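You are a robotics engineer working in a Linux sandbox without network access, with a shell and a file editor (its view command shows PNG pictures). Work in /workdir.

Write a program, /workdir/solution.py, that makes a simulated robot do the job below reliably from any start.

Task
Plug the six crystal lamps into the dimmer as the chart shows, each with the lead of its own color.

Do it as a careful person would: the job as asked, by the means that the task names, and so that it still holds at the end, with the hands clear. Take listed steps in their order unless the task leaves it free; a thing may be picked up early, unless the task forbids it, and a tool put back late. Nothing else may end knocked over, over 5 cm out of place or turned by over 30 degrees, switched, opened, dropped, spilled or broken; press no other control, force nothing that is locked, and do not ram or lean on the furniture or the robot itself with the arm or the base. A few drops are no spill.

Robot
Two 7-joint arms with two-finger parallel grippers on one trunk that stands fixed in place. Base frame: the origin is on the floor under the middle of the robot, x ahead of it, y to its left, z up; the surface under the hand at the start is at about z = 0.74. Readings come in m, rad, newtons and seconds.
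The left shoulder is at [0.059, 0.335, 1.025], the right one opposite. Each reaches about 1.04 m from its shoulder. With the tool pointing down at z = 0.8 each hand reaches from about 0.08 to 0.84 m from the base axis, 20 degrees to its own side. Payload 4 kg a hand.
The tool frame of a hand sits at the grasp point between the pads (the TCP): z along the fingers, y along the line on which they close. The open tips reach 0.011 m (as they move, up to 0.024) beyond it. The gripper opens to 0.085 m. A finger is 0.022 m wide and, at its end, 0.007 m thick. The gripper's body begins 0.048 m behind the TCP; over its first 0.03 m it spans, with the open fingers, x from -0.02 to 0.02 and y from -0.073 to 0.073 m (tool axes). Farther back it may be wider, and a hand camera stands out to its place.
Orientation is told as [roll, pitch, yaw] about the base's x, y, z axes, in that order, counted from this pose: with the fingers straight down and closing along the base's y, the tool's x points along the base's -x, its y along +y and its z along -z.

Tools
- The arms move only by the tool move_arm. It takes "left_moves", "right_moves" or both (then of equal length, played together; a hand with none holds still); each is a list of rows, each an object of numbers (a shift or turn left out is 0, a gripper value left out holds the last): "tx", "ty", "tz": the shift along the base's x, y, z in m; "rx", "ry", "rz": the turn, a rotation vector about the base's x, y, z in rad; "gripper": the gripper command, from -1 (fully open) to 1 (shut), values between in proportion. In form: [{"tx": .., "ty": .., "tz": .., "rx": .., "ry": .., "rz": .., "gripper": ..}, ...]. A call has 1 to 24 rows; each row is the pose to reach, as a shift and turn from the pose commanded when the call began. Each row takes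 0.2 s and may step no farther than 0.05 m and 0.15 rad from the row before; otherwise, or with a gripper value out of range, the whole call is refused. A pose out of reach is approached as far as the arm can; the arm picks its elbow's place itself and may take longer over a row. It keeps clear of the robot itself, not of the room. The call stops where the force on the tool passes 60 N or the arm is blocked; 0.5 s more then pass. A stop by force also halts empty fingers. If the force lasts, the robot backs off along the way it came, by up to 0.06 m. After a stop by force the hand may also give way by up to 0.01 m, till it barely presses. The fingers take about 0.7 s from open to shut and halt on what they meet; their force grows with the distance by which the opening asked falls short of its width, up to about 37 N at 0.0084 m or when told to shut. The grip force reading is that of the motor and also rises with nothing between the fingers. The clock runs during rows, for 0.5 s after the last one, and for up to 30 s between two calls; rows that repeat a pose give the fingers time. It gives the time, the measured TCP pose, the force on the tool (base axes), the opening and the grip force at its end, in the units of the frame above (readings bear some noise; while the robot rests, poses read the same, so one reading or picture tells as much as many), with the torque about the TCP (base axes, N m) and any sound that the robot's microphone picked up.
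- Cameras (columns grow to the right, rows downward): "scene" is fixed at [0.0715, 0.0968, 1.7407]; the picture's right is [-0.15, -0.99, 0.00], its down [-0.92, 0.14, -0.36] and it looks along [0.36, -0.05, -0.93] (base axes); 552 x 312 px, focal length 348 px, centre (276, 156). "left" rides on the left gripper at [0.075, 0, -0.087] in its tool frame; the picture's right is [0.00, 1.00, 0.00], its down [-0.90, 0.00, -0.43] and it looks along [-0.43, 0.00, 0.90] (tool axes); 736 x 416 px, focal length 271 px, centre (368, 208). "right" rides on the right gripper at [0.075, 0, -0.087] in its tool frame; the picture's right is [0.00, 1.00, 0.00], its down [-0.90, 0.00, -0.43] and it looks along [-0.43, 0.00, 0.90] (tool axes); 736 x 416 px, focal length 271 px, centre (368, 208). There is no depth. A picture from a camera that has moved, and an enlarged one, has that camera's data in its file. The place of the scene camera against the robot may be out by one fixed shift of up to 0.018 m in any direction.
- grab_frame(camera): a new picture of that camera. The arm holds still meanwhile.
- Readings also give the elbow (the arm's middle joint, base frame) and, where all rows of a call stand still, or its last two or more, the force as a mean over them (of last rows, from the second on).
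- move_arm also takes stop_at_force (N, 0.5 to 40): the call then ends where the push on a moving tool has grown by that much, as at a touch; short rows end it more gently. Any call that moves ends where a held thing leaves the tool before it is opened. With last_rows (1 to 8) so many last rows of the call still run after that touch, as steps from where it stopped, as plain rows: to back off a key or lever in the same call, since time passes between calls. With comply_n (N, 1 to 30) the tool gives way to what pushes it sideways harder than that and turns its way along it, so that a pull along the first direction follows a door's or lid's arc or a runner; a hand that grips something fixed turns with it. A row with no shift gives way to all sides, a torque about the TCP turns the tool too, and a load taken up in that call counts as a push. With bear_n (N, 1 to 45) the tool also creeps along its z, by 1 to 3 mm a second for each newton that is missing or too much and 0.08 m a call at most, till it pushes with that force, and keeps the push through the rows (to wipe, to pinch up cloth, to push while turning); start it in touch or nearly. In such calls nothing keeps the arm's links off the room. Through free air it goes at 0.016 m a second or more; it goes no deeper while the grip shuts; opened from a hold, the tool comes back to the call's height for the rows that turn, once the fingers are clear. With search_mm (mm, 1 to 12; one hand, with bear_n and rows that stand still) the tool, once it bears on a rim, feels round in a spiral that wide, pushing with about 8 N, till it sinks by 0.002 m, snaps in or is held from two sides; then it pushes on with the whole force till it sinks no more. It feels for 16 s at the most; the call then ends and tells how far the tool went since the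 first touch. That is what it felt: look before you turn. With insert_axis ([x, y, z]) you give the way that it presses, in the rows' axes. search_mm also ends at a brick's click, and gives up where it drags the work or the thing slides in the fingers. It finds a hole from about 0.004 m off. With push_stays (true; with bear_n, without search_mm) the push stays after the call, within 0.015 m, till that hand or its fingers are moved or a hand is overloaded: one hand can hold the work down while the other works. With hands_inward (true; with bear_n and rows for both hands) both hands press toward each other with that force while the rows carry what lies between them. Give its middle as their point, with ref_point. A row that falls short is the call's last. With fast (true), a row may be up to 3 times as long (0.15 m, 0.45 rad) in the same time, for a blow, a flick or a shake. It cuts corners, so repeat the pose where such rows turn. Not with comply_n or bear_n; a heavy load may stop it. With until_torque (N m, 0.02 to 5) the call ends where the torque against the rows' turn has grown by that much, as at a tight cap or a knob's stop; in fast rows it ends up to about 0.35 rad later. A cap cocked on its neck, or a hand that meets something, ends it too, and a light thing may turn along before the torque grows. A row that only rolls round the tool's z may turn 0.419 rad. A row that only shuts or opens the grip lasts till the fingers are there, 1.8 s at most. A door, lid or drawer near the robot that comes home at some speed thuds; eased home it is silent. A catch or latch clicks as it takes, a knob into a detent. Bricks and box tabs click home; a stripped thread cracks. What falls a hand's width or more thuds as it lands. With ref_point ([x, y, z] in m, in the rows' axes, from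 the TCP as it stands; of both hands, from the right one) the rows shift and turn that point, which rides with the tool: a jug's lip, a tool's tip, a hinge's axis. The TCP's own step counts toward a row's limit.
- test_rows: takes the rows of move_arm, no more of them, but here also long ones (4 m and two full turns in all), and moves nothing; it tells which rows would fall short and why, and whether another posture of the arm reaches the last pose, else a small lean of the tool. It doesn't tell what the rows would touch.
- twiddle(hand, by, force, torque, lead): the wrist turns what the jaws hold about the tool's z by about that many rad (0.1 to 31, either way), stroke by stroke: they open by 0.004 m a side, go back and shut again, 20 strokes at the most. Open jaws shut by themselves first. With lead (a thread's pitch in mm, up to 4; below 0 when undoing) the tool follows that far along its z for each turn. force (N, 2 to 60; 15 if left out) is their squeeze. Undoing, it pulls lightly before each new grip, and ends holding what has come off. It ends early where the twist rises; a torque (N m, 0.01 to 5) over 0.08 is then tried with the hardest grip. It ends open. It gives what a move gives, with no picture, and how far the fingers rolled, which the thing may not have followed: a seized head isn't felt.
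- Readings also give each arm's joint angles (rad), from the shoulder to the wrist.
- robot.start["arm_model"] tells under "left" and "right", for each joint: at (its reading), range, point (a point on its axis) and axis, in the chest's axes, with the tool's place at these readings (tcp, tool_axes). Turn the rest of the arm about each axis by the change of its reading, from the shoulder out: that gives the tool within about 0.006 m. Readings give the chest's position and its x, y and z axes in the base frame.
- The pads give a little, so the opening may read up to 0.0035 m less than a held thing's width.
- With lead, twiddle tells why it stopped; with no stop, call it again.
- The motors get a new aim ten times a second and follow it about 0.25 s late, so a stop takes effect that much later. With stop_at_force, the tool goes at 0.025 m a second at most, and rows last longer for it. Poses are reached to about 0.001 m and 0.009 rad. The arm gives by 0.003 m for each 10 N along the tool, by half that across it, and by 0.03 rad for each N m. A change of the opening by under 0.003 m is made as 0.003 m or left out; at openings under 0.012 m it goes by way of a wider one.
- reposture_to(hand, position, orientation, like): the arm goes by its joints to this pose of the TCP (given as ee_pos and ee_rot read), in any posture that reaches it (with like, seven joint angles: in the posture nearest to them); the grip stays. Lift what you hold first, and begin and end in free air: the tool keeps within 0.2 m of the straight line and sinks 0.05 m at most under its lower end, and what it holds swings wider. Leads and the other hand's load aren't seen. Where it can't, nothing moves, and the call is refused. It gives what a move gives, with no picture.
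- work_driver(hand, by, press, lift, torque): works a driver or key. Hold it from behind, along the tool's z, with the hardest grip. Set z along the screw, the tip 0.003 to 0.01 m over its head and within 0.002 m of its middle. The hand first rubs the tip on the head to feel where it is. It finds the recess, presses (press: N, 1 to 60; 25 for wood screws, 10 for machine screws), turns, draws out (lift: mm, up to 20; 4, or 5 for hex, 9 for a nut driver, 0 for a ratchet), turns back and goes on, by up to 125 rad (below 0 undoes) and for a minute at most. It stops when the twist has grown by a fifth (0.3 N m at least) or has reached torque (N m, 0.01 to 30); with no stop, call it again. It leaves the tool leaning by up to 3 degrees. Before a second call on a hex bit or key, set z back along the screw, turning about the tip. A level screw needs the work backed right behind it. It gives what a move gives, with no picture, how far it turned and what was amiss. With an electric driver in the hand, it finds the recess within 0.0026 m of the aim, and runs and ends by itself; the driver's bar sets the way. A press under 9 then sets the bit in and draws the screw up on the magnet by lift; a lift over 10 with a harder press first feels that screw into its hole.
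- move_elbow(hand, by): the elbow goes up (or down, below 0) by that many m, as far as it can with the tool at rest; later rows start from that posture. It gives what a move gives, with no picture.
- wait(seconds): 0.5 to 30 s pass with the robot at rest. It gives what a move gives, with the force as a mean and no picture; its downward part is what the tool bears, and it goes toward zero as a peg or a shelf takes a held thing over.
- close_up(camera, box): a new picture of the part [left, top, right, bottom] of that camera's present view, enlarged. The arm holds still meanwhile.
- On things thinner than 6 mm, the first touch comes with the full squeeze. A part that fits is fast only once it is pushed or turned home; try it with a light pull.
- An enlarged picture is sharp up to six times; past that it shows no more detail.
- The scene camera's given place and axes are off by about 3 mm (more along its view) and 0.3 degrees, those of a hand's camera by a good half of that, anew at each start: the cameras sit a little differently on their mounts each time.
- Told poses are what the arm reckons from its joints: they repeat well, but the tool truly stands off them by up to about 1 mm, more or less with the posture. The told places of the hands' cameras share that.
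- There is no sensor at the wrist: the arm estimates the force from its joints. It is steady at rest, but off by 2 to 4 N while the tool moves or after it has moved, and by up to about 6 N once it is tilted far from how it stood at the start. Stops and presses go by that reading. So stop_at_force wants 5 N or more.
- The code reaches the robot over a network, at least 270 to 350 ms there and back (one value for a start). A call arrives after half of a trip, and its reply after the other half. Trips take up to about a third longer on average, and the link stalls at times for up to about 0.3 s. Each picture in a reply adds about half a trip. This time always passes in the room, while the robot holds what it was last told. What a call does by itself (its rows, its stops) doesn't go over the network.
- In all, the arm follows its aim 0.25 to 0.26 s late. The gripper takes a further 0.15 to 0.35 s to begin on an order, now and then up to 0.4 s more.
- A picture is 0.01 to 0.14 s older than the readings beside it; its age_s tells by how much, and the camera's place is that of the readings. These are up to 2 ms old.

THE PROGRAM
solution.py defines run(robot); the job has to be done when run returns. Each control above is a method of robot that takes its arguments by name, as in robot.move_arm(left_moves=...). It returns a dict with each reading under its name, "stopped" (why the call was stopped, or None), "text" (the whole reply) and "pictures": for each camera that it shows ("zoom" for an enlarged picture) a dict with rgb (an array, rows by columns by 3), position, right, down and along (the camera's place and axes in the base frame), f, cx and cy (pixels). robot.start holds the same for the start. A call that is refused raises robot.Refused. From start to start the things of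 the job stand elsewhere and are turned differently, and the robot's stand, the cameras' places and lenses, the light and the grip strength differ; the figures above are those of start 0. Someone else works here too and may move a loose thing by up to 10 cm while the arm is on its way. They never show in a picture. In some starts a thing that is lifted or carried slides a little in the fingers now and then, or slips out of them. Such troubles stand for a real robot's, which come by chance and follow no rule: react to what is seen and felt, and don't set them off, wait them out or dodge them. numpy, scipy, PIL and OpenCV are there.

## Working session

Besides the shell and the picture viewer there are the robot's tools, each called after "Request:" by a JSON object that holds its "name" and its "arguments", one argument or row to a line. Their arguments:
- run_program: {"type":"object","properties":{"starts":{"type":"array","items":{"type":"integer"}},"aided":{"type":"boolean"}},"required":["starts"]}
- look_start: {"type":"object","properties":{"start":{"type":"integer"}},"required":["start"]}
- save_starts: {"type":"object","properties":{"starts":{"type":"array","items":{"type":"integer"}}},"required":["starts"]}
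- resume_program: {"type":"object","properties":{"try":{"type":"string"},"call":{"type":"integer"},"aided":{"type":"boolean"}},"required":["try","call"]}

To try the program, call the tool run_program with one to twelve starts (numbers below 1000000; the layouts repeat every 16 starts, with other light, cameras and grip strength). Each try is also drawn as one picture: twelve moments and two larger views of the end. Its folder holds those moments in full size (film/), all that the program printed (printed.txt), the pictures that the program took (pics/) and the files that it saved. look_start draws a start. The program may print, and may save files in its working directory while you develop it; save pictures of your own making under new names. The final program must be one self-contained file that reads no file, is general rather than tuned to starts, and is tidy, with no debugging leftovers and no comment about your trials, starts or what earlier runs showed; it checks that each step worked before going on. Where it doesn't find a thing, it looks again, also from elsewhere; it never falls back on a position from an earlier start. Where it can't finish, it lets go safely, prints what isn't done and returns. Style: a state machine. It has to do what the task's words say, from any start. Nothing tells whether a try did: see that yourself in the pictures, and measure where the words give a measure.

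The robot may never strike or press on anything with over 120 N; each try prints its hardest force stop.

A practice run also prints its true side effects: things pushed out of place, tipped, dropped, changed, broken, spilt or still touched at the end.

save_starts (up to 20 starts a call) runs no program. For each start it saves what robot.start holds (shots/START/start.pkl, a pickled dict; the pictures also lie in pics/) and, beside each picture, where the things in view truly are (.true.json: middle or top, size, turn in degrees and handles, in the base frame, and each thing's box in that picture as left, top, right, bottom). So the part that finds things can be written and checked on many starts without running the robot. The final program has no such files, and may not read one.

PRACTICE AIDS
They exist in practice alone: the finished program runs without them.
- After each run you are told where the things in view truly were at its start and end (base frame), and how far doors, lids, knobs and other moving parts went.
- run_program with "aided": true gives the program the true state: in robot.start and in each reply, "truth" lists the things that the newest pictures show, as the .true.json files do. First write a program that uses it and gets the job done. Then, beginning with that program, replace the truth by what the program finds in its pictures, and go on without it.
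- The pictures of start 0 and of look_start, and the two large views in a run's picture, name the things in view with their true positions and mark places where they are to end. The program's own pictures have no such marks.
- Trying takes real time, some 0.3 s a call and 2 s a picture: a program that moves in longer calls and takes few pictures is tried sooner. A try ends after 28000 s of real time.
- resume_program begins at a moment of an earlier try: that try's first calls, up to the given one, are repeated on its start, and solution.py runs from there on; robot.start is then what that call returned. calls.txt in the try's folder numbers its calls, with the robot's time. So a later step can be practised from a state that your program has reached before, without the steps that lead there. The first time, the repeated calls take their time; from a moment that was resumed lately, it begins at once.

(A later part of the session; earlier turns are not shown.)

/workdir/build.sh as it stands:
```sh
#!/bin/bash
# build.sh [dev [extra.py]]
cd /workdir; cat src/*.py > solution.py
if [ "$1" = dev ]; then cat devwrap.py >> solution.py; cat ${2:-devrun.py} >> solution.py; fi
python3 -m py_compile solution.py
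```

```bash
cd /workdir && sed -n 1,420p src/f_job.py
```

```text
OPEN, NARROW, ASTRIDE, SHUT = -1.0, 0.45, 0.82, 1.0
PITCH = -0.1
FINGER_REACH, FINGER_HALF_WIDTH = 0.024, 0.011
TUG = 13
GIVE = 0.0006
# The corners of the fingertips, the knuckles, the gripper's body and its camera, in the tool's frame.
HAND_OUTLINE = np.array([[x * a, y * b, z] for a in (-1, 1) for b in (-1, 1) for x, y, z in (
    (0.011, 0.019, 0.024), (0.015, 0.04, -0.025), (0.02, 0.065, -0.06), (0.04, 0.05, -0.1))]
    + [[0.1, -0.025, -0.07], [0.1, 0.025, -0.07]])
# Views of the row for the left hand: how far in front of it, how far out from its middle, height, pitch and yaw.
SURVEY_VIEWS = ((0.12, 0.15, 0.95, -0.6, 0.0), (0.08, 0.03, 0.83, -0.65, 0.0), (0.07, 0.12, 0.85, -0.5, 0.5),
                (0.07, 0.19, 0.86, -0.45, -0.5), (0.10, 0.30, 0.93, -0.45, 0.0), (0.04, 0.32, 0.87, -0.3, 0.0))
SEARCH_VIEWS = ((0.06, 0.36, 0.88, 0.0, 0.0), (0.06, 0.21, 0.88, 0.0, 0.0), (0.06, 0.06, 0.88, 0.0, 0.0),
                (0.13, 0.10, 0.92, 0.1, 0.0), (0.12, 0.30, 0.92, 0.2, 0.0))
CHECK_VIEWS = ((0.03, 0.32, 0.87, -0.3, 0.0), (0.03, 0.20, 0.87, -0.3, 0.0), (0.03, 0.05, 0.87, -0.3, 0.0))
# Shifts of the viewpoint for a second and a third look.
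OTHER_LOOKS = np.array([[0.0, 0.0, 0.0], [-0.02, -0.04, -0.02], [-0.01, 0.03, 0.02]])
# Where the plug is aimed at, against the socket's middle. The hand dips under the push, so the aim is high.
AIMS = np.outer([0.0011, -0.0012, 0.0032], Z)

Grip = namedtuple("Grip", "position axes point yaw")


def grip_at(point, yaw, pitch, clearance):
    """A grip with the fingertips on both sides of that point, that far above the table."""
    axes = orientation(pitch, yaw)
    tips = np.append(point[:2], TABLE_Z + clearance + FINGER_HALF_WIDTH * abs(np.sin(pitch)))
    return Grip(tips - FINGER_REACH * axes[:, 2], axes, point, yaw)


class Job:
    """The state machine. Each state is a method that returns the next state."""

    def __init__(self, robot):
        self.sounds = []
        self.arms = {hand: Arm(robot, hand, self.sounds) for hand in HANDS}
        self.face_x, self.middle_y = 0.5, 0.0
        self.ports = self.lamps = None
        self.sockets = {}
        self.done = set()
        self.attempts, self.tows = Counter(), Counter()
        self.troubles = self.checks = 0
        self.views = []
        self.arm = self.end = self.plug = self.grip = self.around = self.hold = None

    def run(self):
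        state = self.find_row
        while state is not None:
            try:
                state = state()
            except Trouble:
                self.troubles += 1
                state = self.recover if self.troubles < 30 else self.report

    # Helpers

    def rest(self, arm, out=0.30):
        position, axes = np.array([self.face_x - 0.08, out * arm.side, 1.04]), orientation(0.2)
        if not arm.is_at(position, axes, 0.005):
            arm.rise(0.88)
            arm.mend_posture()
            arm.move(position, axes, NARROW)

    def tour(self, arm, stops, shift=np.zeros(3)):
        """Pictures from those stops along the arm's half of the row."""
        pictures = []
        for back, out, height, pitch, yaw in stops:
            position = np.array([self.face_x - back, self.middle_y + out * arm.side, height]) + shift
            arm.glide(position, orientation(pitch, yaw * arm.side), OPEN)
            pictures.append(arm.picture())
        self.rest(arm)
        return pictures

    def clears_row(self, position, axes):
        points = position + HAND_OUTLINE @ axes.T
        beyond, height = points[:, 0] - self.face_x, points[:, 2] - TABLE_Z
        return not ((beyond > -0.003) & (height < 0.073) | (beyond > 0.012) & (height < 0.135)).any()

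    def loose_plugs(self, view, colour):
        homes = [view.project(self.sockets[end] + HOME) for end in self.done if end[0] == colour]
        return [plug for plug in view.plugs(colour) if all(
            np.linalg.norm(view.project(plug.centre) - home) * np.linalg.norm(plug.centre - view.origin)
            > 0.016 * view.f for home in homes)]

    def clutter(self, centre, yaw):
        """How much of the place for a plug and the fingers is taken up by other leads."""
        grid = patch(centre * [1, 1, 0] + LYING_Z * Z, yaw, (-0.03, 0.03), (-0.022, 0.022), 0.002)
        view = min(self.views, key=lambda view: np.linalg.norm(view.origin - centre))
        return view.sample(view.share(self.plug.colour)[1], grid).mean()

    def strain(self, centre):
        """How much too far that place for the plug is from the socket that holds the lead's other end."""
        anchor = other_end(self.end)
        return max(np.linalg.norm(centre - self.sockets[anchor]) - 0.28, 0) if anchor in self.done else 0

    # States

    def find_row(self):
        """Finds out roughly where the row of sockets stands."""
        for arm in self.arms.values():
            self.rest(arm, 0.36)
        arm = self.arms["right"]
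        for shift in OTHER_LOOKS:
            arm.move(np.array([0.41, 0.0, 0.95]) + shift, orientation(-0.6), OPEN)
            view = View(arm.picture())
            face_x = face_distance(view)
            rings = [] if face_x is None else [point for _, point in ring_peaks(view, face_x, 0.012)]
            if len(rings) >= len(COLOURS):
                ports, _ = split_row(np.array(sorted(rings, key=lambda point: -point[1])))
                self.face_x, self.middle_y = face_x, ports[:, 1].mean()
                return self.measure_row
        return self.finish

    def measure_row(self):
        """Measures the sockets with both hands' cameras and tells the lamps by their colours."""
        pictures = []
        for shift in OTHER_LOOKS:
            for hand in ("right", "left"):
                pictures += [(hand, picture) for picture in self.tour(self.arms[hand], SURVEY_VIEWS, shift)]
            measured = locate_sockets(pictures, self.face_x)
            if measured is None:
                continue
            sockets, errors = measured
            self.ports, lamps = split_row(sockets)
            colours = lamp_colours([View(picture, errors[hand]) for hand, picture in pictures], lamps)
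            if colours is not None:
                self.face_x, self.lamps = sockets[:, 0].mean(), dict(zip(colours, lamps))
                for hand, arm in self.arms.items():
                    arm.errors = errors[hand]
                return self.read_plan
        return self.finish

    def read_plan(self):
        """Reads from the chart which port belongs to which lamp."""
        arm, middle = self.arms["right"], self.ports.mean(axis=0)
        self.rest(self.arms["left"], 0.36)
        for shift in np.concatenate([OTHER_LOOKS, 2 * OTHER_LOOKS[1:]]):
            arm.move(np.array([0.41, 0.0, 0.95]) + shift, orientation(-0.6), OPEN)
            column, row = View(arm.picture(), arm.errors).project(middle + 0.015 * Z)
            digits = port_digits(View(arm.picture((column - 130, row - 73, column + 130, row + 73)), arm.errors),
                                 self.ports)
            arm.move(np.array([0.44, 0.0, 1.22]) + shift)
            plan = read_chart(View(arm.picture((128, 0, 608, 271))), digits)
            if plan is not None:
                for colour, lamp in self.lamps.items():
                    self.sockets[colour, "lamp"], self.sockets[colour, "port"] = lamp, self.ports[plan[colour]]
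                return self.look
        return self.finish

    def look(self):
        """Looks over the table from above."""
        if "pop" in self.sounds or self.done == set(self.sockets):
            return self.check
        self.views = []
        for arm in self.arms.values():
            self.rest(arm)
            self.views.append(LeadView(arm.picture(), arm.errors, self.face_x))
        return self.choose() or self.search

    def search(self):
        """Looks from closer by for plugs that didn't show from above."""
        for arm in self.arms.values():
            self.views += [LeadView(picture, arm.errors, self.face_x) for picture in self.tour(arm, SEARCH_VIEWS)]
        return self.choose() or self.check

    def choose(self):
        """Pairs the loose plugs with their sockets, left with left, and picks the one to go next."""
        loose = {}
        for colour in COLOURS:
            ends = [end for end in self.sockets if end[0] == colour and end not in self.done]
            seen = [plug for view in self.views for plug in self.loose_plugs(view, colour)] if ends else []
            plugs = []
            for plug in sorted(seen, key=lambda plug: plug.misfit):
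                if len(plugs) < len(ends) and all(np.linalg.norm(plug.centre - p.centre) > 0.012 for p in plugs):
                    plugs.append(plug)
            if plugs:
                ways = np.square([[plug.centre[1] - self.sockets[end][1] for end in ends] for plug in plugs])
                loose.update({ends[j]: plugs[i] for i, j in zip(*linear_sum_assignment(ways))})
        loose = {end: plug for end, plug in loose.items() if self.attempts[end] < 16}
        if not loose:
            return None
        costs = order_costs(loose, self.sockets, self.done)
        self.end = min(loose, key=lambda end: costs[end] + loose[end].misfit + 0.1 * self.attempts[end])
        self.plug = loose[self.end]
        self.attempts[self.end] += 1
        self.take_arm(self.plug.centre[1], self.sockets[self.end][1])
        return self.approach

    def take_arm(self, *places):
        """Picks the arm for work at these places along the row, and gets the other one out of its way."""
        self.arm, idle = (self.arms[hand] for hand in (HANDS if sum(places) > 0 else HANDS[::-1]))
        self.rest(idle, 0.40 if min(place * self.arm.side for place in places) < -0.05 else 0.30)

    def approach(self):
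        """Hovers over the plug till a close look shows it where it was expected."""
        arm = self.arm
        yaw = arm.yaw_for(wrap(2 * self.plug.yaw) / 2)
        for _ in range(4):
            pitch = next((pitch for pitch in (PITCH, 0.1) if arm.reaches(
                *grip_at(self.plug.centre, yaw, pitch, 0.07)[:2])), 0.3)
            position, axes, _, _ = grip_at(self.plug.centre + 0.008 * heading(yaw), yaw, pitch, 0.075)
            while not self.clears_row(position, axes):
                position = position - 0.005 * X
            present_yaw = arm.read("ee_rot")[2]
            if np.linalg.norm((position - arm.position)[:2]) > 0.05 or abs(yaw - present_yaw) > 0.5:
                arm.move(np.append(position[:2], 0.9), orientation(pitch, (yaw + present_yaw) / 2))
                arm.move(arm.position, axes)
            arm.move(position, axes, NARROW)
            view = LeadView(arm.picture(), arm.errors, self.face_x)
            plugs = self.loose_plugs(view, self.plug.colour)
            if not plugs:
                break
            expected = self.plug.centre
            self.plug = min(plugs, key=lambda plug: np.linalg.norm(plug.centre - expected) + 0.1 * plug.misfit)
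            hovered, yaw = yaw, arm.yaw_for(self.plug.yaw)
            if np.linalg.norm(self.plug.centre - expected) < 0.012 and abs(yaw - hovered) < 0.3:
                self.around = Surroundings(view, self.plug, {colour for colour, _ in self.done})
                return self.plan_grip
        return self.look

    def possible_grip(self, point, yaw, clearance):
        for pitch in (PITCH, 0.0, 0.15, 0.3):
            grip = grip_at(point, self.arm.yaw_for(yaw), pitch, clearance)
            if self.arm.reaches(grip.position, grip.axes) and self.clears_row(grip.position, grip.axes):
                return grip
        return None

    def plan_grip(self):
        """Takes the plug by its body where nothing is in the fingers' way. Otherwise it is towed clear first.

        A cord that seems to hang beside the plug may just lie there, so after a tow the grasp is tried all the same.
        """
        plug, tows = self.plug, self.tows[self.end]
        for behind in (0.004, 0.0, 0.008):
            self.grip = self.possible_grip(plug.centre - behind * heading(plug.yaw), plug.yaw, 0.004)
            along = (-behind - 0.012, -behind + 0.012)
            beside = max(self.around.taken(plug.centre, plug.yaw, along, across)[0]
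                         for across in ((-0.02, -0.008), (0.009, 0.021)))
            hanging = self.around.taken(plug.centre, plug.yaw, along, (-0.015, 0.0155))[1]
            tows_needed = 3 if beside > 150 or self.around.covered(along) else 1 if hanging > 12 else 0
            if self.grip is not None and tows >= tows_needed:
                return self.grasp
        return self.tow

    def close_on(self, grip, force):
        """Lowers the fingers to that grip and shuts them. Tells whether they got down."""
        self.arm.move(grip.position + 0.02 * Z, grip.axes)
        self.arm.glide(grip.position, grip.axes, stop_at_force=force)
        if self.arm.position[2] > grip.position[2] + 0.002:
            return False
        self.arm.grip(SHUT)
        return True

    def let_go(self):
        self.arm.grip(NARROW)
        self.hold = None
        self.arm.glide(self.arm.position + 0.035 * Z, step=0.012)

    def bring(self, position, axes=None):
        """Moves the held plug. That ends in trouble where the cord tugs or the plug is lost."""
        self.arm.move(position, axes, step=0.02, stop_at_force=TUG)
        if self.arm.gap < 0.011 or np.linalg.norm(self.arm.read("ft_force")) > TUG:
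            raise Trouble("the plug is lost or its cord is caught")

    def hand_pose(self, centre, yaw=0.0):
        """The tool's pose that puts the held plug there."""
        pose = plug_axes(yaw) @ self.hold
        return centre + pose[:, 0], pose[:, 1:]

    def grasp(self):
        """Takes the plug, draws its tip out from under what lies ahead, and lifts it."""
        arm, plug = self.arm, self.plug
        self.tows[self.end] = 0
        if not (self.close_on(self.grip, 12) and 0.011 < arm.gap < 0.0145):
            self.let_go()
            return self.tow if self.attempts[self.end] > 1 else self.look
        self.hold = plug_axes(plug.yaw).T @ np.column_stack([arm.position - plug.centre, self.grip.axes])
        self.hold[1, 0] = 0.0
        if max(self.around.taken(plug.centre, plug.yaw, (0.008, 0.028), (-0.006, 0.006))) > 10:
            self.bring(arm.position - 0.02 * heading(plug.yaw) + 0.002 * Z)
        self.bring(arm.position + 0.03 * Z)
        fit_to_insert = self.hold[0, 1] < 0 and self.hold[0, 3] > -0.01
        return self.carry if fit_to_insert else self.lay_down

    def tow(self):
        """Takes the cord where it lies free and pulls the plug out to a clearer place."""
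        arm, plug, around = self.arm, self.plug, self.around
        self.tows[self.end] += 1
        options = []
        for index, (point, yaw) in enumerate(around.cord[2:24]):
            grip = self.possible_grip(point, wrap(yaw), 0.0005)
            if grip is not None:
                options.append((max(around.taken(point, yaw, (-0.013, 0.013), (-0.017, 0.017))) + 2 * index, grip, yaw))
        if not options:
            return self.look
        _, self.grip, yaw = min(options, key=lambda option: option[0])

        def cost(way):
            centre, position = plug.centre + way, self.grip.position + way
            possible = arm.reaches(position, self.grip.axes) and self.clears_row(position, self.grip.axes)
            off_ground = max(0.33 - centre[0], centre[0] - (self.face_x - 0.07), 0)
            return (max(around.taken(centre, plug.yaw, (-0.02, 0.025), (-0.02, 0.02))) + 500 * (not possible)
                    + 5000 * (off_ground + self.strain(centre)) + 400 * np.linalg.norm(way))

        way = min((aside * heading(yaw + np.pi / 2) - back * heading(yaw)
                   for back in (0.025, 0.04, 0.055, 0.07) for aside in (0.0, -0.015, 0.015, -0.03, 0.03)), key=cost)
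        if self.close_on(self.grip, 8) and arm.gap > 0.0005:
            arm.glide(arm.position + 0.003 * Z)
            arm.glide(arm.position + way, step=0.01, stop_at_force=TUG)
        self.let_go()
        return self.look

    def carry(self):
        """Brings the plug before its socket, over the other cords."""
        position, axes = self.hand_pose(self.sockets[self.end] + [-0.08, 0.0, 0.04])
        self.bring(np.array([min(self.arm.position[0], position[0]), self.arm.position[1], position[2]]))
        self.bring(position, axes)
        self.bring(position + [0.045, 0.0, -0.02], axes)
        return self.insert

    def push(self, distance, slope, force):
        """Pushes toward the row with up to that force, and tells whether a plug snapped home."""
        steps = 0.002 * np.arange(1, int(distance / 0.002) + 2)
        heard = len(self.sounds)
        self.arm.rows([{"tx": step, "tz": step * slope} for step in steps[:24].tolist()], stop_at_force=force)
        if not self.arm.reply["stopped"]:
            self.arm.rows([{"tx": min(GIVE * float(self.arm.read("ft_force")[0]), 0.0)}])
        return "snap" in self.sounds[heard:]

    def barrel_is_in(self):
        """Feels whether the held plug has entered its socket, for then it can't be moved sideways."""
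        start = self.arm.position
        self.arm.rows([{"tx": -0.0015, "ty": side} for side in (0.0, 0.002, 0.004, 0.005)], stop_at_force=8)
        held = bool(self.arm.reply["stopped"])
        self.arm.glide(start - 0.001 * X)
        return held

    def insert(self):
        """Pushes the plug in till it snaps. Where it stays on the rim, the aim is shifted."""
        arm = self.arm
        home, axes = self.hand_pose(self.sockets[self.end] + HOME)
        for aim in AIMS:
            for gap in (0.008, 0.005, 0.003):
                arm.glide(home + aim - (BARREL_LENGTH + gap) * X, axes, step=0.01, stop_at_force=12)
            for slope, force in ((0.06, 15), (0.12, 26)):
                if self.push(home[0] - arm.position[0] + GIVE * force, slope, force):
                    self.done.add(self.end)
                    self.let_go()
                    return self.look
            if arm.gap < 0.011:
                return self.recover
            if arm.position[0] > home[0] - 0.007 and self.barrel_is_in():
                self.push(0.015, 0.06, 15)
                self.let_go()
                return self.seat
        arm.glide(home - 0.03 * X, axes, step=0.01)
        self.bring(home + [-0.06, 0.0, 0.03], axes)
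        return self.lay_down

    def press_home(self, end):
        """Pushes a plug that sits in its socket from behind, with the fingers astride its boot. Tells if it is home."""
        arm, axes = self.arm, orientation(PITCH)
        tips = self.sockets[end] - (2 * BODY_HALF[0] + FINGER_HALF_WIDTH) * X - 0.002 * Z
        home = tips - FINGER_REACH * axes[:, 2]
        arm.move(home + [-0.011, 0.0, 0.035], axes, NARROW)
        arm.glide(home - 0.011 * X, axes, step=0.01, stop_at_force=10)
        arm.grip(ASTRIDE)
        for force in (20, 32, 40):
            snapped = self.push(home[0] - arm.position[0] + GIVE * force + 0.004, 0.06, force)
            if snapped or arm.position[0] > home[0] - 0.001:
                break
        is_home = snapped or abs(arm.position[0] - home[0] - 0.001) < 0.003
        arm.glide(arm.position - 0.003 * X)
        self.let_go()
        return is_home

    def seat(self):
        """Presses home a plug that the grip couldn't push all the way."""
        if not self.press_home(self.end):
            return self.check
        self.done.add(self.end)
        return self.look

    def lay_down(self):
        """Lays the held plug on a free place, pointing at the row as far as the wrist allows."""
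        arm = self.arm
        backward = self.hold[0, 1] > 0
        yaw = wrap(arm.YAW_RANGE[arm.hand][int(self.plug.yaw < 0)] + np.pi) if backward else 0.0

        def cost(spot):
            pose = self.hand_pose(spot, yaw)
            possible = arm.reaches(*pose) and self.clears_row(*pose)
            way = np.linalg.norm(spot - arm.position)
            return self.clutter(spot, yaw) + 0.2 * way + 2 * self.strain(spot) + (not possible)

        spots = patch(np.array([self.face_x, arm.position[1], LYING_Z]), 0.0, (-0.16, -0.065), (-0.12, 0.121), 0.01)
        position, axes = self.hand_pose(min(spots.reshape(-1, 3), key=cost), yaw)
        self.bring(position + 0.045 * Z, axes)
        arm.glide(position, axes, step=0.01, stop_at_force=8)
        self.let_go()
        return self.look

    def check(self):
        """Looks whether each socket holds a plug of the right colour."""
        self.sounds.clear()
        self.checks += 1
        views = []
        for arm in self.arms.values():
            self.rest(arm)
        for arm in self.arms.values():
            views += [LeadView(picture, arm.errors, self.face_x) for picture in self.tour(arm, CHECK_VIEWS)]
        self.done = set()
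        self.fits = {}
        for end, socket in self.sockets.items():
            view = min(views, key=lambda view: abs(view.origin[1] - socket[1]))
            misfit, shift = view.slide_fit(end[0], socket + HOME, np.eye(3), np.arange(-0.008, 0.003, 0.001))
            self.fits[end] = (round(float(misfit), 2), round(shift * 1000, 1))
            if misfit < 0.55:
```

```bash
cd /workdir && sed -n 420,470p src/f_job.py; cat src/d_plugs.py; cat devwrap.py devrun.py tr.py
```

```text
            if misfit < 0.55:
                self.done.add(end)
        if self.done == set(self.sockets):
            return self.firm
        return self.look if self.checks < 10 else self.finish

    def firm(self):
        """Presses every plug once more, since a tug on a cord may have drawn one out a little."""
        for end in sorted(self.sockets, key=lambda end: -self.sockets[end][1]):
            self.take_arm(self.sockets[end][1])
            if self.arm.position[2] > 0.9:
                self.arm.move(self.sockets[end] + [-0.06, 0.0, 0.12], orientation(PITCH))
            if not self.press_home(end):
                self.done.discard(end)
        sound = self.done == set(self.sockets) and "pop" not in self.sounds
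        return self.finish if sound or self.checks >= 10 else self.check

    def recover(self):
        """Slackens the cord, puts down what is held, and starts over from a look."""
        arm = self.arm
        if self.hold is not None and arm.gap > 0.011 and arm.position[2] > self.grip.position[2] + 0.01:
            back = np.clip(self.grip.position[1] - arm.position[1], -0.04, 0.04)
            arm.glide(np.array([min(arm.position[0], self.face_x - 0.07), arm.position[1] + back, arm.position[2]]))
            arm.glide(np.append(arm.position[:2], self.grip.position[2]), step=0.01, stop_at_force=8)
        if arm is not None:
            self.let_go()
        if self.troubles > 20:
            return self.finish
        return self.look if self.sockets else self.find_row

    def finish(self):
        for arm in self.arms.values():
            self.rest(arm)
        return self.report

    def report(self):
        if not self.sockets:
            print("Nothing is plugged in: the sockets or the chart could not be made out.")
        for colour, place in sorted(set(self.sockets) - self.done):
            print(f"Not done: the {colour} lead isn't in its {place}.")


def run(robot):
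    Job(robot).run()


Plug = namedtuple("Plug", "misfit colour centre yaw")

# A plug's body, boot and the start of its cord, each as a box: how far ahead its middle lies, and its half sides.
BODY_HALF = np.array([0.013, 0.0065, 0.0065])
PLUG_PARTS = ((0.0, BODY_HALF), (-0.018, np.array([0.005, 0.003, 0.003])),
              (-0.027, np.array([0.005, 0.0018, 0.0018])))
BARREL_LENGTH = 0.010
PLUG_REACH = 0.023
CORD_LENGTH = 0.38
LYING_Z = TABLE_Z + BODY_HALF[2]
HOME = -BODY_HALF[0] * X
# How things look against the wood of the table (see shade): lit, in glare, in shadow, and blurred with the wood.
SHADES = {
    "purple": ((0.2, 1.1, -0.08), (0.08, 0.8, -0.02), (0.02, 0.6, 0.0), (0.2, 0.75, -0.5), (0.08, 0.45, -0.12)),
    "yellow": ((0.0, -1.1, 0.0), (-0.1, -0.5, 0.05), (0.05, -1.3, -0.3), (0.0, -0.4, -0.05)),
    "green": ((-0.9, -0.08, -0.1), (-0.7, -0.28, -0.55), (-0.4, -0.04, -0.05)),
    "pink": ((0.35, 0.5, 0.15), (0.12, 0.45, 0.15), (-0.03, 0.4, 0.12), (0.3, 0.45, -0.05), (0.52, 0.32, -0.33),
             (0.15, 0.25, 0.07)),
    "blue": ((-0.38, 0.75, -0.08), (-0.5, 0.9, -0.3), (-0.45, 0.75, -0.55), (-0.25, 0.45, -0.15)),
    "white": ((-0.16, 0.3, 0.3), (-0.17, 0.27, 0.12), (-0.1, 0.2, 0.14)),
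    "metal": ((-0.15, 0.28, -0.12), (-0.15, 0.28, -0.35), (-0.15, 0.3, -0.7), (-0.1, 0.2, -1.1)),
    "wood": ((0.0, 0.0, 0.12), (0.0, 0.0, -0.03), (0.0, 0.0, -0.2), (0.03, -0.05, -0.45), (0.1, -0.1, -0.8)),
}


def shade(rgb):
    """Picture colours as two log ratios of hue and half the log brightness."""
    red, green, blue = np.moveaxis(np.log(rgb.astype(np.float32) + 8), -1, 0)
    return np.stack([red - green, blue - green, (red + green + blue) / 6], axis=-1)


def weighted_blur(image, weight, sigma):
    total = cv2.GaussianBlur(weight, (0, 0), sigma)[..., None]
    return cv2.GaussianBlur(image * weight[..., None], (0, 0), sigma) / (total + 0.01)


def box_gap(origin, rays, half):
    """How far each ray from that origin passes outside a box around zero; below zero where it hits the box."""
    size = np.abs(rays)
    reach = np.roll(half, 1) * np.roll(size, -1, axis=1) + np.roll(half, -1) * np.roll(size, 1, axis=1)
    return ((np.abs(np.cross(origin, rays)) - reach) / np.sqrt(1.000001 - size ** 2)).max(axis=1)


def plug_axes(yaw, droop=0.0):
    return Rotation.from_euler("yz", [droop, yaw]).as_matrix()


def patch(centre, yaw, along, across, step=0.001):
    """A level grid of points. It spans the two ranges along and across that heading, counted from the centre."""
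    ahead, aside = np.meshgrid(np.arange(*along, step), np.arange(*across, step), indexing="ij")
    return centre + ahead[..., None] * heading(yaw) + aside[..., None] * heading(yaw + np.pi / 2)


class LeadView(View):
    """A view in which every pixel knows the lead colour that it is nearest to, and how strongly it shows it."""

    def __init__(self, picture, errors, face_x):
        super().__init__(picture, errors)
        self.face_x = face_x
        self.directions = self.rays()
        depth = (TABLE_Z - self.origin[2]) / np.minimum(self.directions[..., 2], -1e-3)
        spots = self.origin + depth[..., None] * self.directions
        table = (spots[..., 0] > 0.2) & (spots[..., 0] < face_x) & (np.abs(spots[..., 1]) < 0.5)
        table &= self.clear_of_fingers(spots)
        seen = shade(cv2.GaussianBlur(self.rgb, (0, 0), 0.6))
        seen -= np.median(seen[table] if table.any() else seen.reshape(-1, 3), axis=0)
        bare = table & (np.linalg.norm(seen[..., :2], axis=2) < 0.12)
        seen -= cv2.resize(weighted_blur(seen[::4, ::4], bare[::4, ::4].astype(np.float32), 5), bare.shape[::-1])
        core = weighted_blur(seen, 1e5 * np.square(np.square(seen[..., :2]).sum(axis=2)), 1.0)
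        kinds = np.array([i for i, shades in enumerate(SHADES.values()) for _ in shades])
        known = np.concatenate(list(SHADES.values())).astype(np.float32)
        self.label = kinds[np.argmax(core @ known.T - 0.5 * np.square(known).sum(axis=1), axis=2)]
        part = (seen * core)[..., :2].sum(axis=2) / (np.square(core[..., :2]).sum(axis=2) + 1e-6)
        self.strength = np.clip(2 * part - 0.6, 0, 1) * (self.label < len(COLOURS))

    def share(self, colour):
        """How much of each pixel is of that colour, and how much of another lead's."""
        own = self.label == COLOURS.index(colour)
        return self.strength * own, self.strength * ~own

    def sample(self, image, points):
        uv = self.project(points)
        return map_coordinates(image, [uv[..., 1], uv[..., 0]], order=1)

    def outline(self, colour, centre, counted=True):
        """A function that compares a plug's outline, at a pose near that centre, with the counted pixels.

        It gives the miss of each pixel and a misfit for the whole, which is near 0.1 for a plug that is there.
        """
        own, other = self.share(colour)
        offset = centre - self.origin
        distance = np.linalg.norm(offset)
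        near = (self.directions @ (offset / distance) > np.cos(0.034 / distance)) & counted
        rays, own, open_to_view = self.directions[near], own[near], 1 - other[near]
        softness = max(0.0005, 0.6 * distance / self.f)

        def compare(position, axes):
            origin, local = (self.origin - position) @ axes, rays @ axes
            gap = np.min([box_gap(origin - ahead * X, local, half) for ahead, half in PLUG_PARTS], axis=0)
            model = 0.5 - 0.5 * np.tanh(gap / (2 * softness))
            weight = open_to_view * (gap < 0.004)
            visible = model @ weight
            misfit = np.square(model - own) @ weight / visible if visible > 0.3 * model.sum() else 1.0
            return (model - own) * open_to_view, misfit
        return compare

    def slide_fit(self, colour, centre, axes, shifts, counted=True):
        """Which of those shifts along its own axis suits a plug near that pose best: (misfit, shift)."""
        compare = self.outline(colour, centre, counted)
        fits = [(*compare(centre + shift * axes[:, 0], axes), shift) for shift in shifts]
        return min(fits, key=lambda fit: np.square(fit[0]).sum())[1:]

    def plugs(self, colour):
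        """The plugs of that colour that seem to lie on the table, the best fit first."""
        step = 0.0015
        grid = patch(LYING_Z * Z, 0.0, (0.24, self.face_x - 0.006), (-0.6, 0.55), step)
        thick = cv2.GaussianBlur(self.sample(self.share(colour)[0], grid), (0, 0), 0.005 / step)
        peaks = (thick > 0.42) & (thick == cv2.dilate(thick, np.ones((11, 11), np.uint8)))
        found = [self.fit_plug(colour, centre) for centre in grid[peaks][np.argsort(-thick[peaks])[:8]]
                 if self.shows(centre + 0.022 * np.array([X, Y, -X, -Y])).all()]
        return sorted((plug for plug in found if plug.misfit < 0.4), key=lambda plug: plug.misfit)

    def fit_plug(self, colour, centre):
        compare = self.outline(colour, centre)

        def misses(pose):
            return compare(np.array([pose[0], pose[1], LYING_Z]), plug_axes(pose[2]))[0]

        rough = min(np.arange(12) * np.pi / 12, key=lambda yaw: np.square(misses([*centre[:2], yaw])).sum())
        fit = min((least_squares(misses, [*centre[:2], yaw], x_scale=[0.001, 0.001, 0.07], max_nfev=12)
                   for yaw in (rough, rough - np.pi)), key=lambda result: result.cost)
        centre, yaw = np.array([*fit.x[:2], LYING_Z]), wrap(fit.x[2])
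        return Plug(compare(centre, plug_axes(yaw))[1], colour, centre, yaw)


class Surroundings:
    """What a view shows around one lying plug: the run of its cord, and everything else that is in the way."""

    def __init__(self, view, plug, plugged_colours):
        self.view, self.plug = view, plug
        self.own, other = view.share(plug.colour)
        self.cord = self.trace_cord(other)
        axes = plug_axes(plug.yaw)
        origin, rays = (view.origin - plug.centre) @ axes, view.directions.reshape(-1, 3) @ axes
        itself = (box_gap(origin, rays, BODY_HALF + [0.011, 0.002, 0.002]) < 0).reshape(other.shape).astype(np.uint8)
        barrel = (box_gap(origin - 0.019 * X, rays, np.array([0.006, 0.004, 0.003])) < 0).reshape(other.shape)
        for point, _ in self.cord:
            radius = 0.005 * view.f / np.linalg.norm(point - view.origin)
            cv2.circle(itself, tuple(view.project(point).round().astype(int).tolist()), int(radius) + 1, 1, -1)
        glint = barrel & (view.label == COLOURS.index("white"))
        self.obstacles = (other + self.own * (1 - itself)) * ~glint
        self.hanging = self.obstacles * np.isin(view.label, [COLOURS.index(colour) for colour in plugged_colours])

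    def trace_cord(self, other, step=0.004):
        """Points along the cord from the boot on, each with the heading that leads from there to the plug."""
        point, yaw = self.plug.centre - PLUG_REACH * heading(self.plug.yaw), self.plug.yaw
        image = self.own + 0.4 * other
        cord = []
        for _ in range(40):
            turns = np.linspace(-0.5, 0.5, 21)
            ways = -np.array([heading(yaw + turn) for turn in turns])
            found = sum(self.view.sample(image, point + length * ways) for length in (step, 2 * step, 3 * step)) / 3
            weights = np.exp(12 * (found - 0.3 * turns ** 2))
            if found.max() < 0.3:
                break
            yaw += turns @ weights / weights.sum()
            point = point - step * heading(yaw)
            point[2] = max(point[2] - 0.0004, TABLE_Z + 0.002)
            cord.append((point, yaw))
        return cord

    def taken(self, centre, yaw, along, across):
        """How many square millimetres of that patch are taken up by what lies there, and by what may hang over it."""
        grid = patch(centre * [1, 1, 0] + TABLE_Z * Z, yaw, along, across)
        top = np.clip(0.040 - 0.25 * (self.view.face_x - grid[..., :1]), 0.010, 0.028)
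        hanging = [self.view.sample(self.hanging, grid + height * Z).sum() for height in (0.003, 0.6 * top, top)]
        return self.view.sample(self.obstacles, grid + 0.004 * Z).sum(), max(hanging)

    def covered(self, along):
        """Whether a cord lies over that stretch of the plug."""
        grid = patch(self.plug.centre + BODY_HALF[2] * Z, self.plug.yaw, along, (-0.004, 0.0045))
        return self.view.sample(self.obstacles, grid).sum() > 8


def cord_run(first, last):
    """The curve that a cord is likely to take between two plugs, each given as its centre and heading."""
    part = np.linspace(0, 1, 25)[:, None]
    start, end = (centre - PLUG_REACH * heading(yaw) for centre, yaw in (first, last))
    chord = start + (end - start) * part ** 2 * (3 - 2 * part)
    swing = 3 * part * (1 - part) * ((1 - part) * heading(first[1]) + part * heading(last[1]))
    return min((chord - size * swing for size in np.arange(0.02, 0.3, 0.02)),
               key=lambda curve: abs(np.linalg.norm(np.diff(curve, axis=0), axis=1).sum() - CORD_LENGTH))


def other_end(end):
    return end[0], "lamp" if end[1] == "port" else "port"


def order_costs(loose, sockets, done):
    """For each loose plug, how much the plugs get buried under cords if it goes first and the rest in the best order."""
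    lying = {end: (plug.centre, wrap(2 * plug.yaw) / 2) for end, plug in loose.items()}
    home = {end: (socket + HOME, 0.0) for end, socket in sockets.items()}

    @functools.cache
    def burial(end, plugged, both):
        """How far the cord from that plugged end lies over this loose plug, or fences it off from its socket."""
        far = (home if both else lying).get(other_end(plugged))
        if far is None:
            return 0.0
        curve = cord_run(home[plugged], far)[:15 if end == other_end(plugged) else None]
        centre, span = lying[end][0], sorted(curve[[0, -1], 1])
        inside = both and cv2.pointPolygonTest(curve[:, :2].astype(np.float32), centre[:2].tolist(), False) > 0
        fenced = inside * (0.3 if span[0] < sockets[end][1] < span[1] else 0.7)
        return fenced + np.exp(-np.square((curve - centre)[:, :2] / 0.035).sum(axis=1)).max()

    def step(end, left):
        plugged = done | (set(lying) - left)
        cost = sum(burial(end, other, other_end(other) in plugged) for other in plugged
                   if other[1] == "lamp" or other_end(other) not in plugged)
        if other_end(end) in left:
            target, twin = sockets[end], lying[other_end(end)][0]
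            crosses = (lying[end][0][1] - twin[1]) * (target[1] - twin[1]) < 0
            cost += 0.5 * crosses + 2 * max(np.linalg.norm(target - twin) - 0.2, 0)
        return cost + best(left - {end})

    @functools.cache
    def best(left):
        return min((step(end, left) for end in left), default=0.0)

    return {end: step(end, frozenset(lying)) for end in lying}

# ---------------- development only ----------------
import pickle as _pk, time as _tm, traceback as _tb
class _Log:
    def __init__(s,robot):
        s._r=robot; s.start=robot.start; s.Refused=robot.Refused; s.log=[]; s.truth=robot.start.get('truth'); s.tag=None; s.n=0
    def __getattr__(s,name):
        def call(**kw):
            r=getattr(s._r,name)(**kw); s.n+=1
            q={k:v for k,v in r.items() if k!='pictures'}
            q['pictures']={c:{k:(v if k!='rgb' else cv2.imencode('.png',v)[1].tobytes()) for k,v in p.items()} for c,p in r.get('pictures',{}).items()}
            s.truth=r.get('truth',s.truth); s.log.append((name,kw,q,s.tag)); return r
        return call
    def save(s): _pk.dump(s.log,open('log.pkl','wb'))
_STATES='find_row measure_row read_plan look search approach plan_grip grasp tow carry insert seat lay_down check firm recover finish'.split()
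def _traced(robot,job,trace):
    def wrap_state(name,f):
        def g():
            robot.tag=name; n0=robot.n; err=None; nxt=None
            try:
                nxt=f(); return nxt
            except Trouble as e:
                err=str(e); raise
            finally:
                trace.append(dict(state=name,n0=n0,n1=robot.n,err=err,end=job.end,plug=job.plug and tuple(job.plug),hand=job.arm and job.arm.hand,grip=job.grip and tuple(job.grip),
                  hold=job.hold,done=set(job.done),fits=getattr(job,'fits',None),attempts=Counter(job.attempts),F=job.face_x,mid=job.middle_y,sockets=job.sockets,mounts={h:a.errors for h,a in job.arms.items()}))
        return g
    for name in _STATES:
        if hasattr(job,name): setattr(job,name,wrap_state(name,getattr(job,name)))
def run(robot):
    robot=_Log(robot); job=Job(robot); trace=[]; _traced(robot,job,trace)
    try: job.run()
    except Exception: open('crash.txt','w').write(_tb.format_exc()); print('CRASH')
    finally:
        robot.save(); _pk.dump(trace,open('trace.pkl','wb'))
import sys,pickle,glob,os,numpy as np
from ana import extra
np.set_printoptions(precision=1,suppress=True,linewidth=200)
def show(run,verbose):
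    T=pickle.load(open(f'{run}/trace.pkl','rb')); L=pickle.load(open(f'{run}/log.pkl','rb'))
    if os.path.exists(f'{run}/crash.txt'): print(open(f'{run}/crash.txt').read()[-500:])
    tt=[r['time'] for _,_,r,_ in L if 'time' in r][-1]
    print('==',run,'calls',len(L),'t %.0f'%tt,'done',len(T[-1]['done']),'F %.4f mid %.3f'%(T[-1]['F'],T[-1]['mid']))
    line='';odd=False
    def flush():
        nonlocal line,odd
        if line and (verbose or odd): print(line)
        line='';odd=False
    for k,t in enumerate(T):
        s=t['state']; calls=L[t['n0']:t['n1']]; h=t['hand']
        heard=''.join(f"<{r['heard']}@{t['n0']+i+1}>" for i,(_,_,r,_) in enumerate(calls) if r.get('heard') and r['heard']!='snap')
        if s in('look','search','check','find_row'): flush()
        if s=='look':
            if k+1<len(T) and T[k+1]['state']=='approach': line=f"{t['n0']} {t['end'][0]}-{t['end'][1][0]} {h[0].upper()} ({t['plug'][2][0]-t['F']:.3f},{t['plug'][2][1]:.3f}) y{t['plug'][3]:.1f} m{t['plug'][0]:.2f}"
        elif s=='approach':
            n=sum(c[0]=='grab_frame' for c in calls); line+=f" ap{n} y{t['plug'][3]:.1f} m{t['plug'][0]:.2f}"
            if T[k+1]['state']!='plan_grip': line+=' LOST'; odd=True
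        elif s=='grasp':
            g=[r[h+'_finger_gap'] for _,kw,r,_ in calls if kw.get(h+'_moves')==[{'gripper':1.0}]]; line+=f" g@{t['n0']} "+('%.1f'%(g[0]*1000) if g else 'STOP'); odd|=t['hold'] is None
        elif s in('insert','seat'):
            hold=[u['hold'] for u in T[:k] if u['hold'] is not None][-1][:,0]; home=t['sockets'][t['end']]-[0.013,0,0]+(hold if s=='insert' else [-0.0264,0,0.021]); line+=f" {s}@{t['n0']}"
            P=[(r,kw) for _,kw,r,_ in calls if kw.get('stop_at_force',0)>=13]
            for r,kw in P: line+=' %s%s'%(str((np.array(r[h+'_ee_pos'])-home)*1000).replace('  ',' '),'S' if 'snap' in str(r.get('heard')) else '' if r['stopped'] else '~')
            odd|=len(P)>2 or t['end'] not in t['done'] or s=='seat'
        elif s=='check':
            line+=f"check@{t['n0']} "+' '.join(f"{e[0][:2]}{e[1][0]}:{m},{d}" for e,(m,d) in (t['fits'] or {}).items() if verbose or 0.35<m<0.75); odd=True
        elif s=='firm':
            line+=' firm:'
            for _,kw,r,_ in calls:
                if kw.get('stop_at_force',0)>=13:
                    hh='left' if 'left_moves' in kw else 'right'; line+=' %.1f%s%s'%((r[hh+'_ee_pos'][0]-t['F']+0.0394)*1000,'S' if 'snap' in str(r.get('heard')) else '' if r['stopped'] else '~','' if kw['stop_at_force']==20 else '!')
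        elif s in('plan_grip','carry','finish'): pass
        elif s in('find_row','measure_row','read_plan'): line+=f" {s}:{t['n1']-t['n0']}"
        else: line+=f" {s.upper()}@{t['n0']}"; odd=True
        if heard: line+=heard; odd=True
        if t['err']: line+=f" ERR[{s}@{t['n1']}: {t['err']}]"; odd=True
    flush()
if __name__=='__main__':
    v='-v' in sys.argv
    for a in sys.argv[1:]:
        if a!='-v':
            for run in sorted(glob.glob(f'runs/{a}*')):
                if os.path.exists(run+'/trace.pkl'): show(run,v)
```

```bash
cd /workdir && ./build.sh dev && wc -l solution.py && cat src/b_rings.py src/c_survey.py
```

```text
1146 solution.py


def ring_peaks(view, face_x, reach):
    """Matches of a socket's light ring on the plane x = face_x, within reach of its height: (match, point)."""
    step, half = 0.0008, 16
    radius = np.hypot(*np.mgrid[-half:half + 1, -half:half + 1]) * step
    template = cv2.GaussianBlur(((radius > 0.0038) & (radius < RING_RADIUS)).astype(np.float32), (0, 0), 1.0)
    margin = half + int(reach / step)
    corner = np.array([face_x, -0.6, SOCKET_Z - margin * step])
    image, valid = view.rectify(corner, Y * step, Z * step, (1500, 2 * margin + 1))
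    match = cv2.matchTemplate(image[..., 2].copy(), template, cv2.TM_CCOEFF_NORMED)
    whole = cv2.erode(valid.astype(np.uint8), np.ones(template.shape, np.uint8))[half:-half, half:-half]
    match[whole == 0] = 0
    rows, columns = np.nonzero((match > 0.7) & (match == cv2.dilate(match, np.ones((21, 21), np.uint8))))
    return [(match[r, c], corner + ((c + half) * Y + (r + half) * Z) * step) for r, c in zip(rows, columns)]


def face_distance(view):
    """How far ahead the row of sockets stands, or None."""
    distances = np.arange(0.40, 0.72, 0.003)
    scores = [sum(match - 0.65 for match, _ in ring_peaks(view, x, 0.001)) for x in distances]
    return distances[np.argmax(scores)] if max(scores) > 0.5 else None


def ring_pixel(view, point):
    """Where the middle of the ring near that point lies in the picture, from its outer edge; None if it is covered."""
    blue = view.rgb[..., 2].astype(np.float32)
    angles = np.linspace(0, 2 * np.pi, 48, endpoint=False)
    radii = np.arange(0.0065, 0.0135, 0.0001)
    spokes = np.outer(np.cos(angles), Y) + np.outer(np.sin(angles), Z)
    basis = np.column_stack([np.ones_like(angles), spokes[:, 1:]])
    for _ in range(3):
        uv = view.project(point + radii[None, :, None] * spokes[:, None])
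        profile = map_coordinates(blue, [uv[..., 1], uv[..., 0]], order=1, mode="nearest")
        fall = -np.gradient(cv2.GaussianBlur(profile, (15, 1), 3), axis=1)
        weight = np.clip(fall - 0.5 * fall.max(axis=1, keepdims=True), 1e-9, None)
        edge = weight @ radii / weight.sum(axis=1)
        circle = np.linalg.lstsq(basis, edge, rcond=None)[0]
        point = point + circle[1] * Y + circle[2] * Z
    return view.project(point) if np.std(edge - basis @ circle) < 0.0004 else None


def ring_groups(pictures, face_x, errors, reach):
    """The rings that each camera sees within that reach to its sides, grouped by socket: (y, hand, picture, pixel)."""
    sightings = []
    for hand, picture in pictures:
        view = View(picture, errors[hand])
        for match, point in ring_peaks(view, face_x, 0.015):
            pixel = ring_pixel(view, point) if match > 0.85 and abs(point[1] - view.origin[1]) < reach else None
            if pixel is not None:
                sightings.append((point[1], hand, picture, pixel))
    groups = []
    for sighting in sorted(sightings, key=lambda sighting: -sighting[0]):
        if not groups or groups[-1][-1][0] - sighting[0] > 0.012:
            groups.append([])
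        groups[-1].append(sighting)
    return groups


def locate_sockets(pictures, face_x):
    """From pictures of the row, given as (hand, picture): its sockets from left to right, and both arms' errors.

    These errors misplace far rings most, so the fit begins with the near ones. It gives None where it fails.
    """
    def unpack(values):
        x, slant, z = values[26:29]
        return np.array([[x + slant * y, y, z] for y in values[29:]]), dict(zip(HANDS, values[:26].reshape(2, 13)))

    def misses(values, groups):
        sockets, errors = unpack(values)
        views = {id(picture): View(picture, errors[hand]) for hand, picture in pictures}
        pixels = [views[id(picture)].project(socket) - pixel
                  for socket, group in zip(sockets, groups) for _, _, picture, pixel in group]
        expected = [60 * values[:26], [200 * values[27]], np.full(12, 800 * (values[28] - SOCKET_Z))]
        return np.concatenate([np.ravel(pixels), *expected])

    values = np.concatenate([NO_ERRORS, NO_ERRORS, [face_x, 0, SOCKET_Z]])
    for reach in (0.08, 0.16, 0.4):
        groups = ring_groups(pictures, values[26], unpack(values)[1], reach)
        guess = np.concatenate([values[:29], [np.median([sighting[0] for sighting in group]) for group in groups]])
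        fit = least_squares(misses, guess, x_scale=0.001, loss="soft_l1", f_scale=0.4, args=(groups,), max_nfev=25)
        values = fit.x
    return unpack(values) if len(groups) == 2 * len(COLOURS) and np.median(np.abs(fit.fun)) < 0.4 else None


def split_row(sockets):
    """The dimmer's ports are the closest run of sockets. The others belong to the lamps."""
    count = len(COLOURS)
    first = min(range(len(sockets) - count + 1), key=lambda i: sockets[i, 1] - sockets[i + count - 1, 1])
    return sockets[first:first + count], np.concatenate([sockets[:first], sockets[first + count:]])


def tint(rgb):
    """Colours, given as parts of white, as two log ratios of hue and a lightly weighted brightness."""
    red, green, blue = np.moveaxis(np.log(np.asarray(rgb) + 0.08), -1, 0)
    return np.stack([red - green, blue - green, 0.2 * (red + green + blue)], axis=-1)


def pair_up(cost, margin):
    """The cheapest pairing of rows with columns, or None unless every other is dearer by the margin."""
    rows, columns = linear_sum_assignment(cost)
    for row, column in zip(rows, columns):
        barred = cost.copy()
        barred[row, column] = 1e6
        if barred[linear_sum_assignment(barred)].sum() < cost[rows, columns].sum() + margin:
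            return None
    return columns


def name_colours(samples):
    """The names of six sampled colours, each name used once; None if that isn't clear."""
    cost = np.linalg.norm(tint(samples)[:, None] - tint(PALETTE)[None], axis=-1)
    order = pair_up(cost, 0.2)
    return None if order is None else [COLOURS[i] for i in order]


def deepest_colour(image, white):
    """The colour of the most colourful fifth of an image, as parts of white."""
    pixels = image.reshape(-1, 3) / np.maximum(white, 1)
    return np.median(pixels[np.argsort(np.ptp(pixels, axis=1))[-len(pixels) // 5:]], axis=0)


def lamp_colours(views, lamps):
    """Each lamp's colour, from the label above its socket against the socket's light ring."""
    samples = []
    for socket in lamps:
        seen = []
        for view in views:
            if view.clear_of_fingers(socket + np.array([[0, -0.02, 0.028], [0, 0.02, 0.028], [0, 0, -0.01]])).all():
                label, _ = view.rectify(socket + [0, -0.02, 0.0155], Y * 0.0005, Z * 0.0005, (81, 28))
                ring, _ = view.rectify(socket + [0, -0.002, 0.006], Y * 0.001, Z * 0.001, (5, 3))
                seen.append(deepest_colour(label, np.median(ring, axis=(0, 1))))
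        if not seen:
            return None
        samples.append(np.median(seen, axis=0))
    return name_colours(samples)


def glyph(grey):
    """The light digit in an upright grey image, brought to a standard place, size and slant; None if there is none."""
    low, high = np.percentile(grey, [15, 97])
    level = np.clip((grey - low) / max(high - low, 1.0), 0, 1)
    count, labels, stats, _ = cv2.connectedComponentsWithStats((level > 0.5).astype(np.uint8))
    if count < 2:
        return None
    largest = labels == 1 + np.argmax(stats[1:, cv2.CC_STAT_AREA])
    level = (level * cv2.dilate(largest.astype(np.uint8), np.ones((5, 5), np.uint8))).astype(np.float32)
    moments = cv2.moments(level)
    middle = np.array([moments["m10"], moments["m01"]]) / moments["m00"]
    spread = np.array([[moments["mu20"], moments["mu11"]], [moments["mu11"], moments["mu02"]]]) / moments["m00"]
    scale = np.linalg.cholesky(spread[::-1, ::-1] + 0.1 * np.eye(2))[::-1, ::-1] / 7
    shape = cv2.warpAffine(level, np.column_stack([scale, middle - scale @ [16, 16]]), (33, 33),
                           flags=cv2.INTER_LINEAR | cv2.WARP_INVERSE_MAP)
    shape = cv2.GaussianBlur(shape, (0, 0), 1.2).ravel()
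    return (shape - shape.mean()) / np.linalg.norm(shape - shape.mean())


def port_digits(view, ports):
    """The digit that is printed above each port."""
    step = 0.0004
    return [glyph(view.rectify(port + [0, 0.013, 0.0355], -Y * step, -Z * step, (65, 58))[0].mean(axis=2))
            for port in ports]


def chart_badges(rgb):
    """The chart's column of dark number badges, each as its middle and its half sides (right and down)."""
    bright = cv2.GaussianBlur(rgb.max(axis=2), (0, 0), 0.6)
    for part, gap in itertools.product((0.5, 0.42, 0.58, 0.35, 0.65), (19, 25, 13)):
        dark = (bright < part * np.percentile(bright, 95)).astype(np.uint8)
        solid = cv2.morphologyEx(dark, cv2.MORPH_OPEN, np.ones((4, 4), np.uint8))
        solid = cv2.morphologyEx(solid, cv2.MORPH_CLOSE, np.ones((1, gap), np.uint8))
        solid = cv2.morphologyEx(solid, cv2.MORPH_OPEN, np.ones((3, 11), np.uint8))
        badges = []
        for outline in cv2.findContours(solid, cv2.RETR_LIST, cv2.CHAIN_APPROX_NONE)[0]:
            area = cv2.contourArea(cv2.convexHull(outline))
            if not 300 < area < 6000:
                continue
            corners = cv2.boxPoints(cv2.minAreaRect(outline))
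            right, down = sorted(np.diff(corners[:3], axis=0) / 2, key=lambda half: -abs(half[0]))
            wide, high = np.linalg.norm(right), np.linalg.norm(down)
            if area > 3.2 * wide * high and 1.0 < wide / high < 2.0 and cv2.contourArea(outline) > 0.7 * area:
                badges.append((corners.mean(axis=0), right * np.sign(right[0]), down * np.sign(down[1])))
        for middle, right, down in badges:
            column = [badge for badge in badges if abs(np.linalg.norm(badge[1]) / np.linalg.norm(right) - 1) < 0.25
                      and abs((badge[0] - middle) @ right) < 2 * right @ right]
            if len(column) == len(COLOURS):
                return column
    return []


def read_chart(view, digits):
    """For each colour, the index of the port whose digit the chart shows beside that colour's bar; or None."""
    upright = np.ascontiguousarray(view.rgb[::-1, ::-1])
    badges = chart_badges(upright)
    if not badges or any(digit is None for digit in digits):
        return None

    def cut(badge, across, down):
        middle, right, below = badge
        grid = (middle + across[None, :, None] * right + down[:, None, None] * below).astype(np.float32)
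        return cv2.remap(upright, grid[..., 0], grid[..., 1], cv2.INTER_LINEAR).astype(np.float32)

    shown, bars = [], []
    for badge in badges:
        shown.append(glyph(cut(badge, np.linspace(-0.7, 0.7, 52), np.linspace(-0.85, 0.85, 48)).mean(axis=2)))
        beside = cut(badge, np.linspace(-3.0, -1.4, 12), np.linspace(-0.9, 0.9, 30)).reshape(-1, 3)
        bars.append(deepest_colour(beside, np.percentile(beside, 75, axis=0)))
    if any(digit is None for digit in shown):
        return None
    colours, ports = name_colours(bars), pair_up(1 - np.array(shown) @ np.array(digits).T, 0.08)
    return None if colours is None or ports is None else dict(zip(colours, ports))
```

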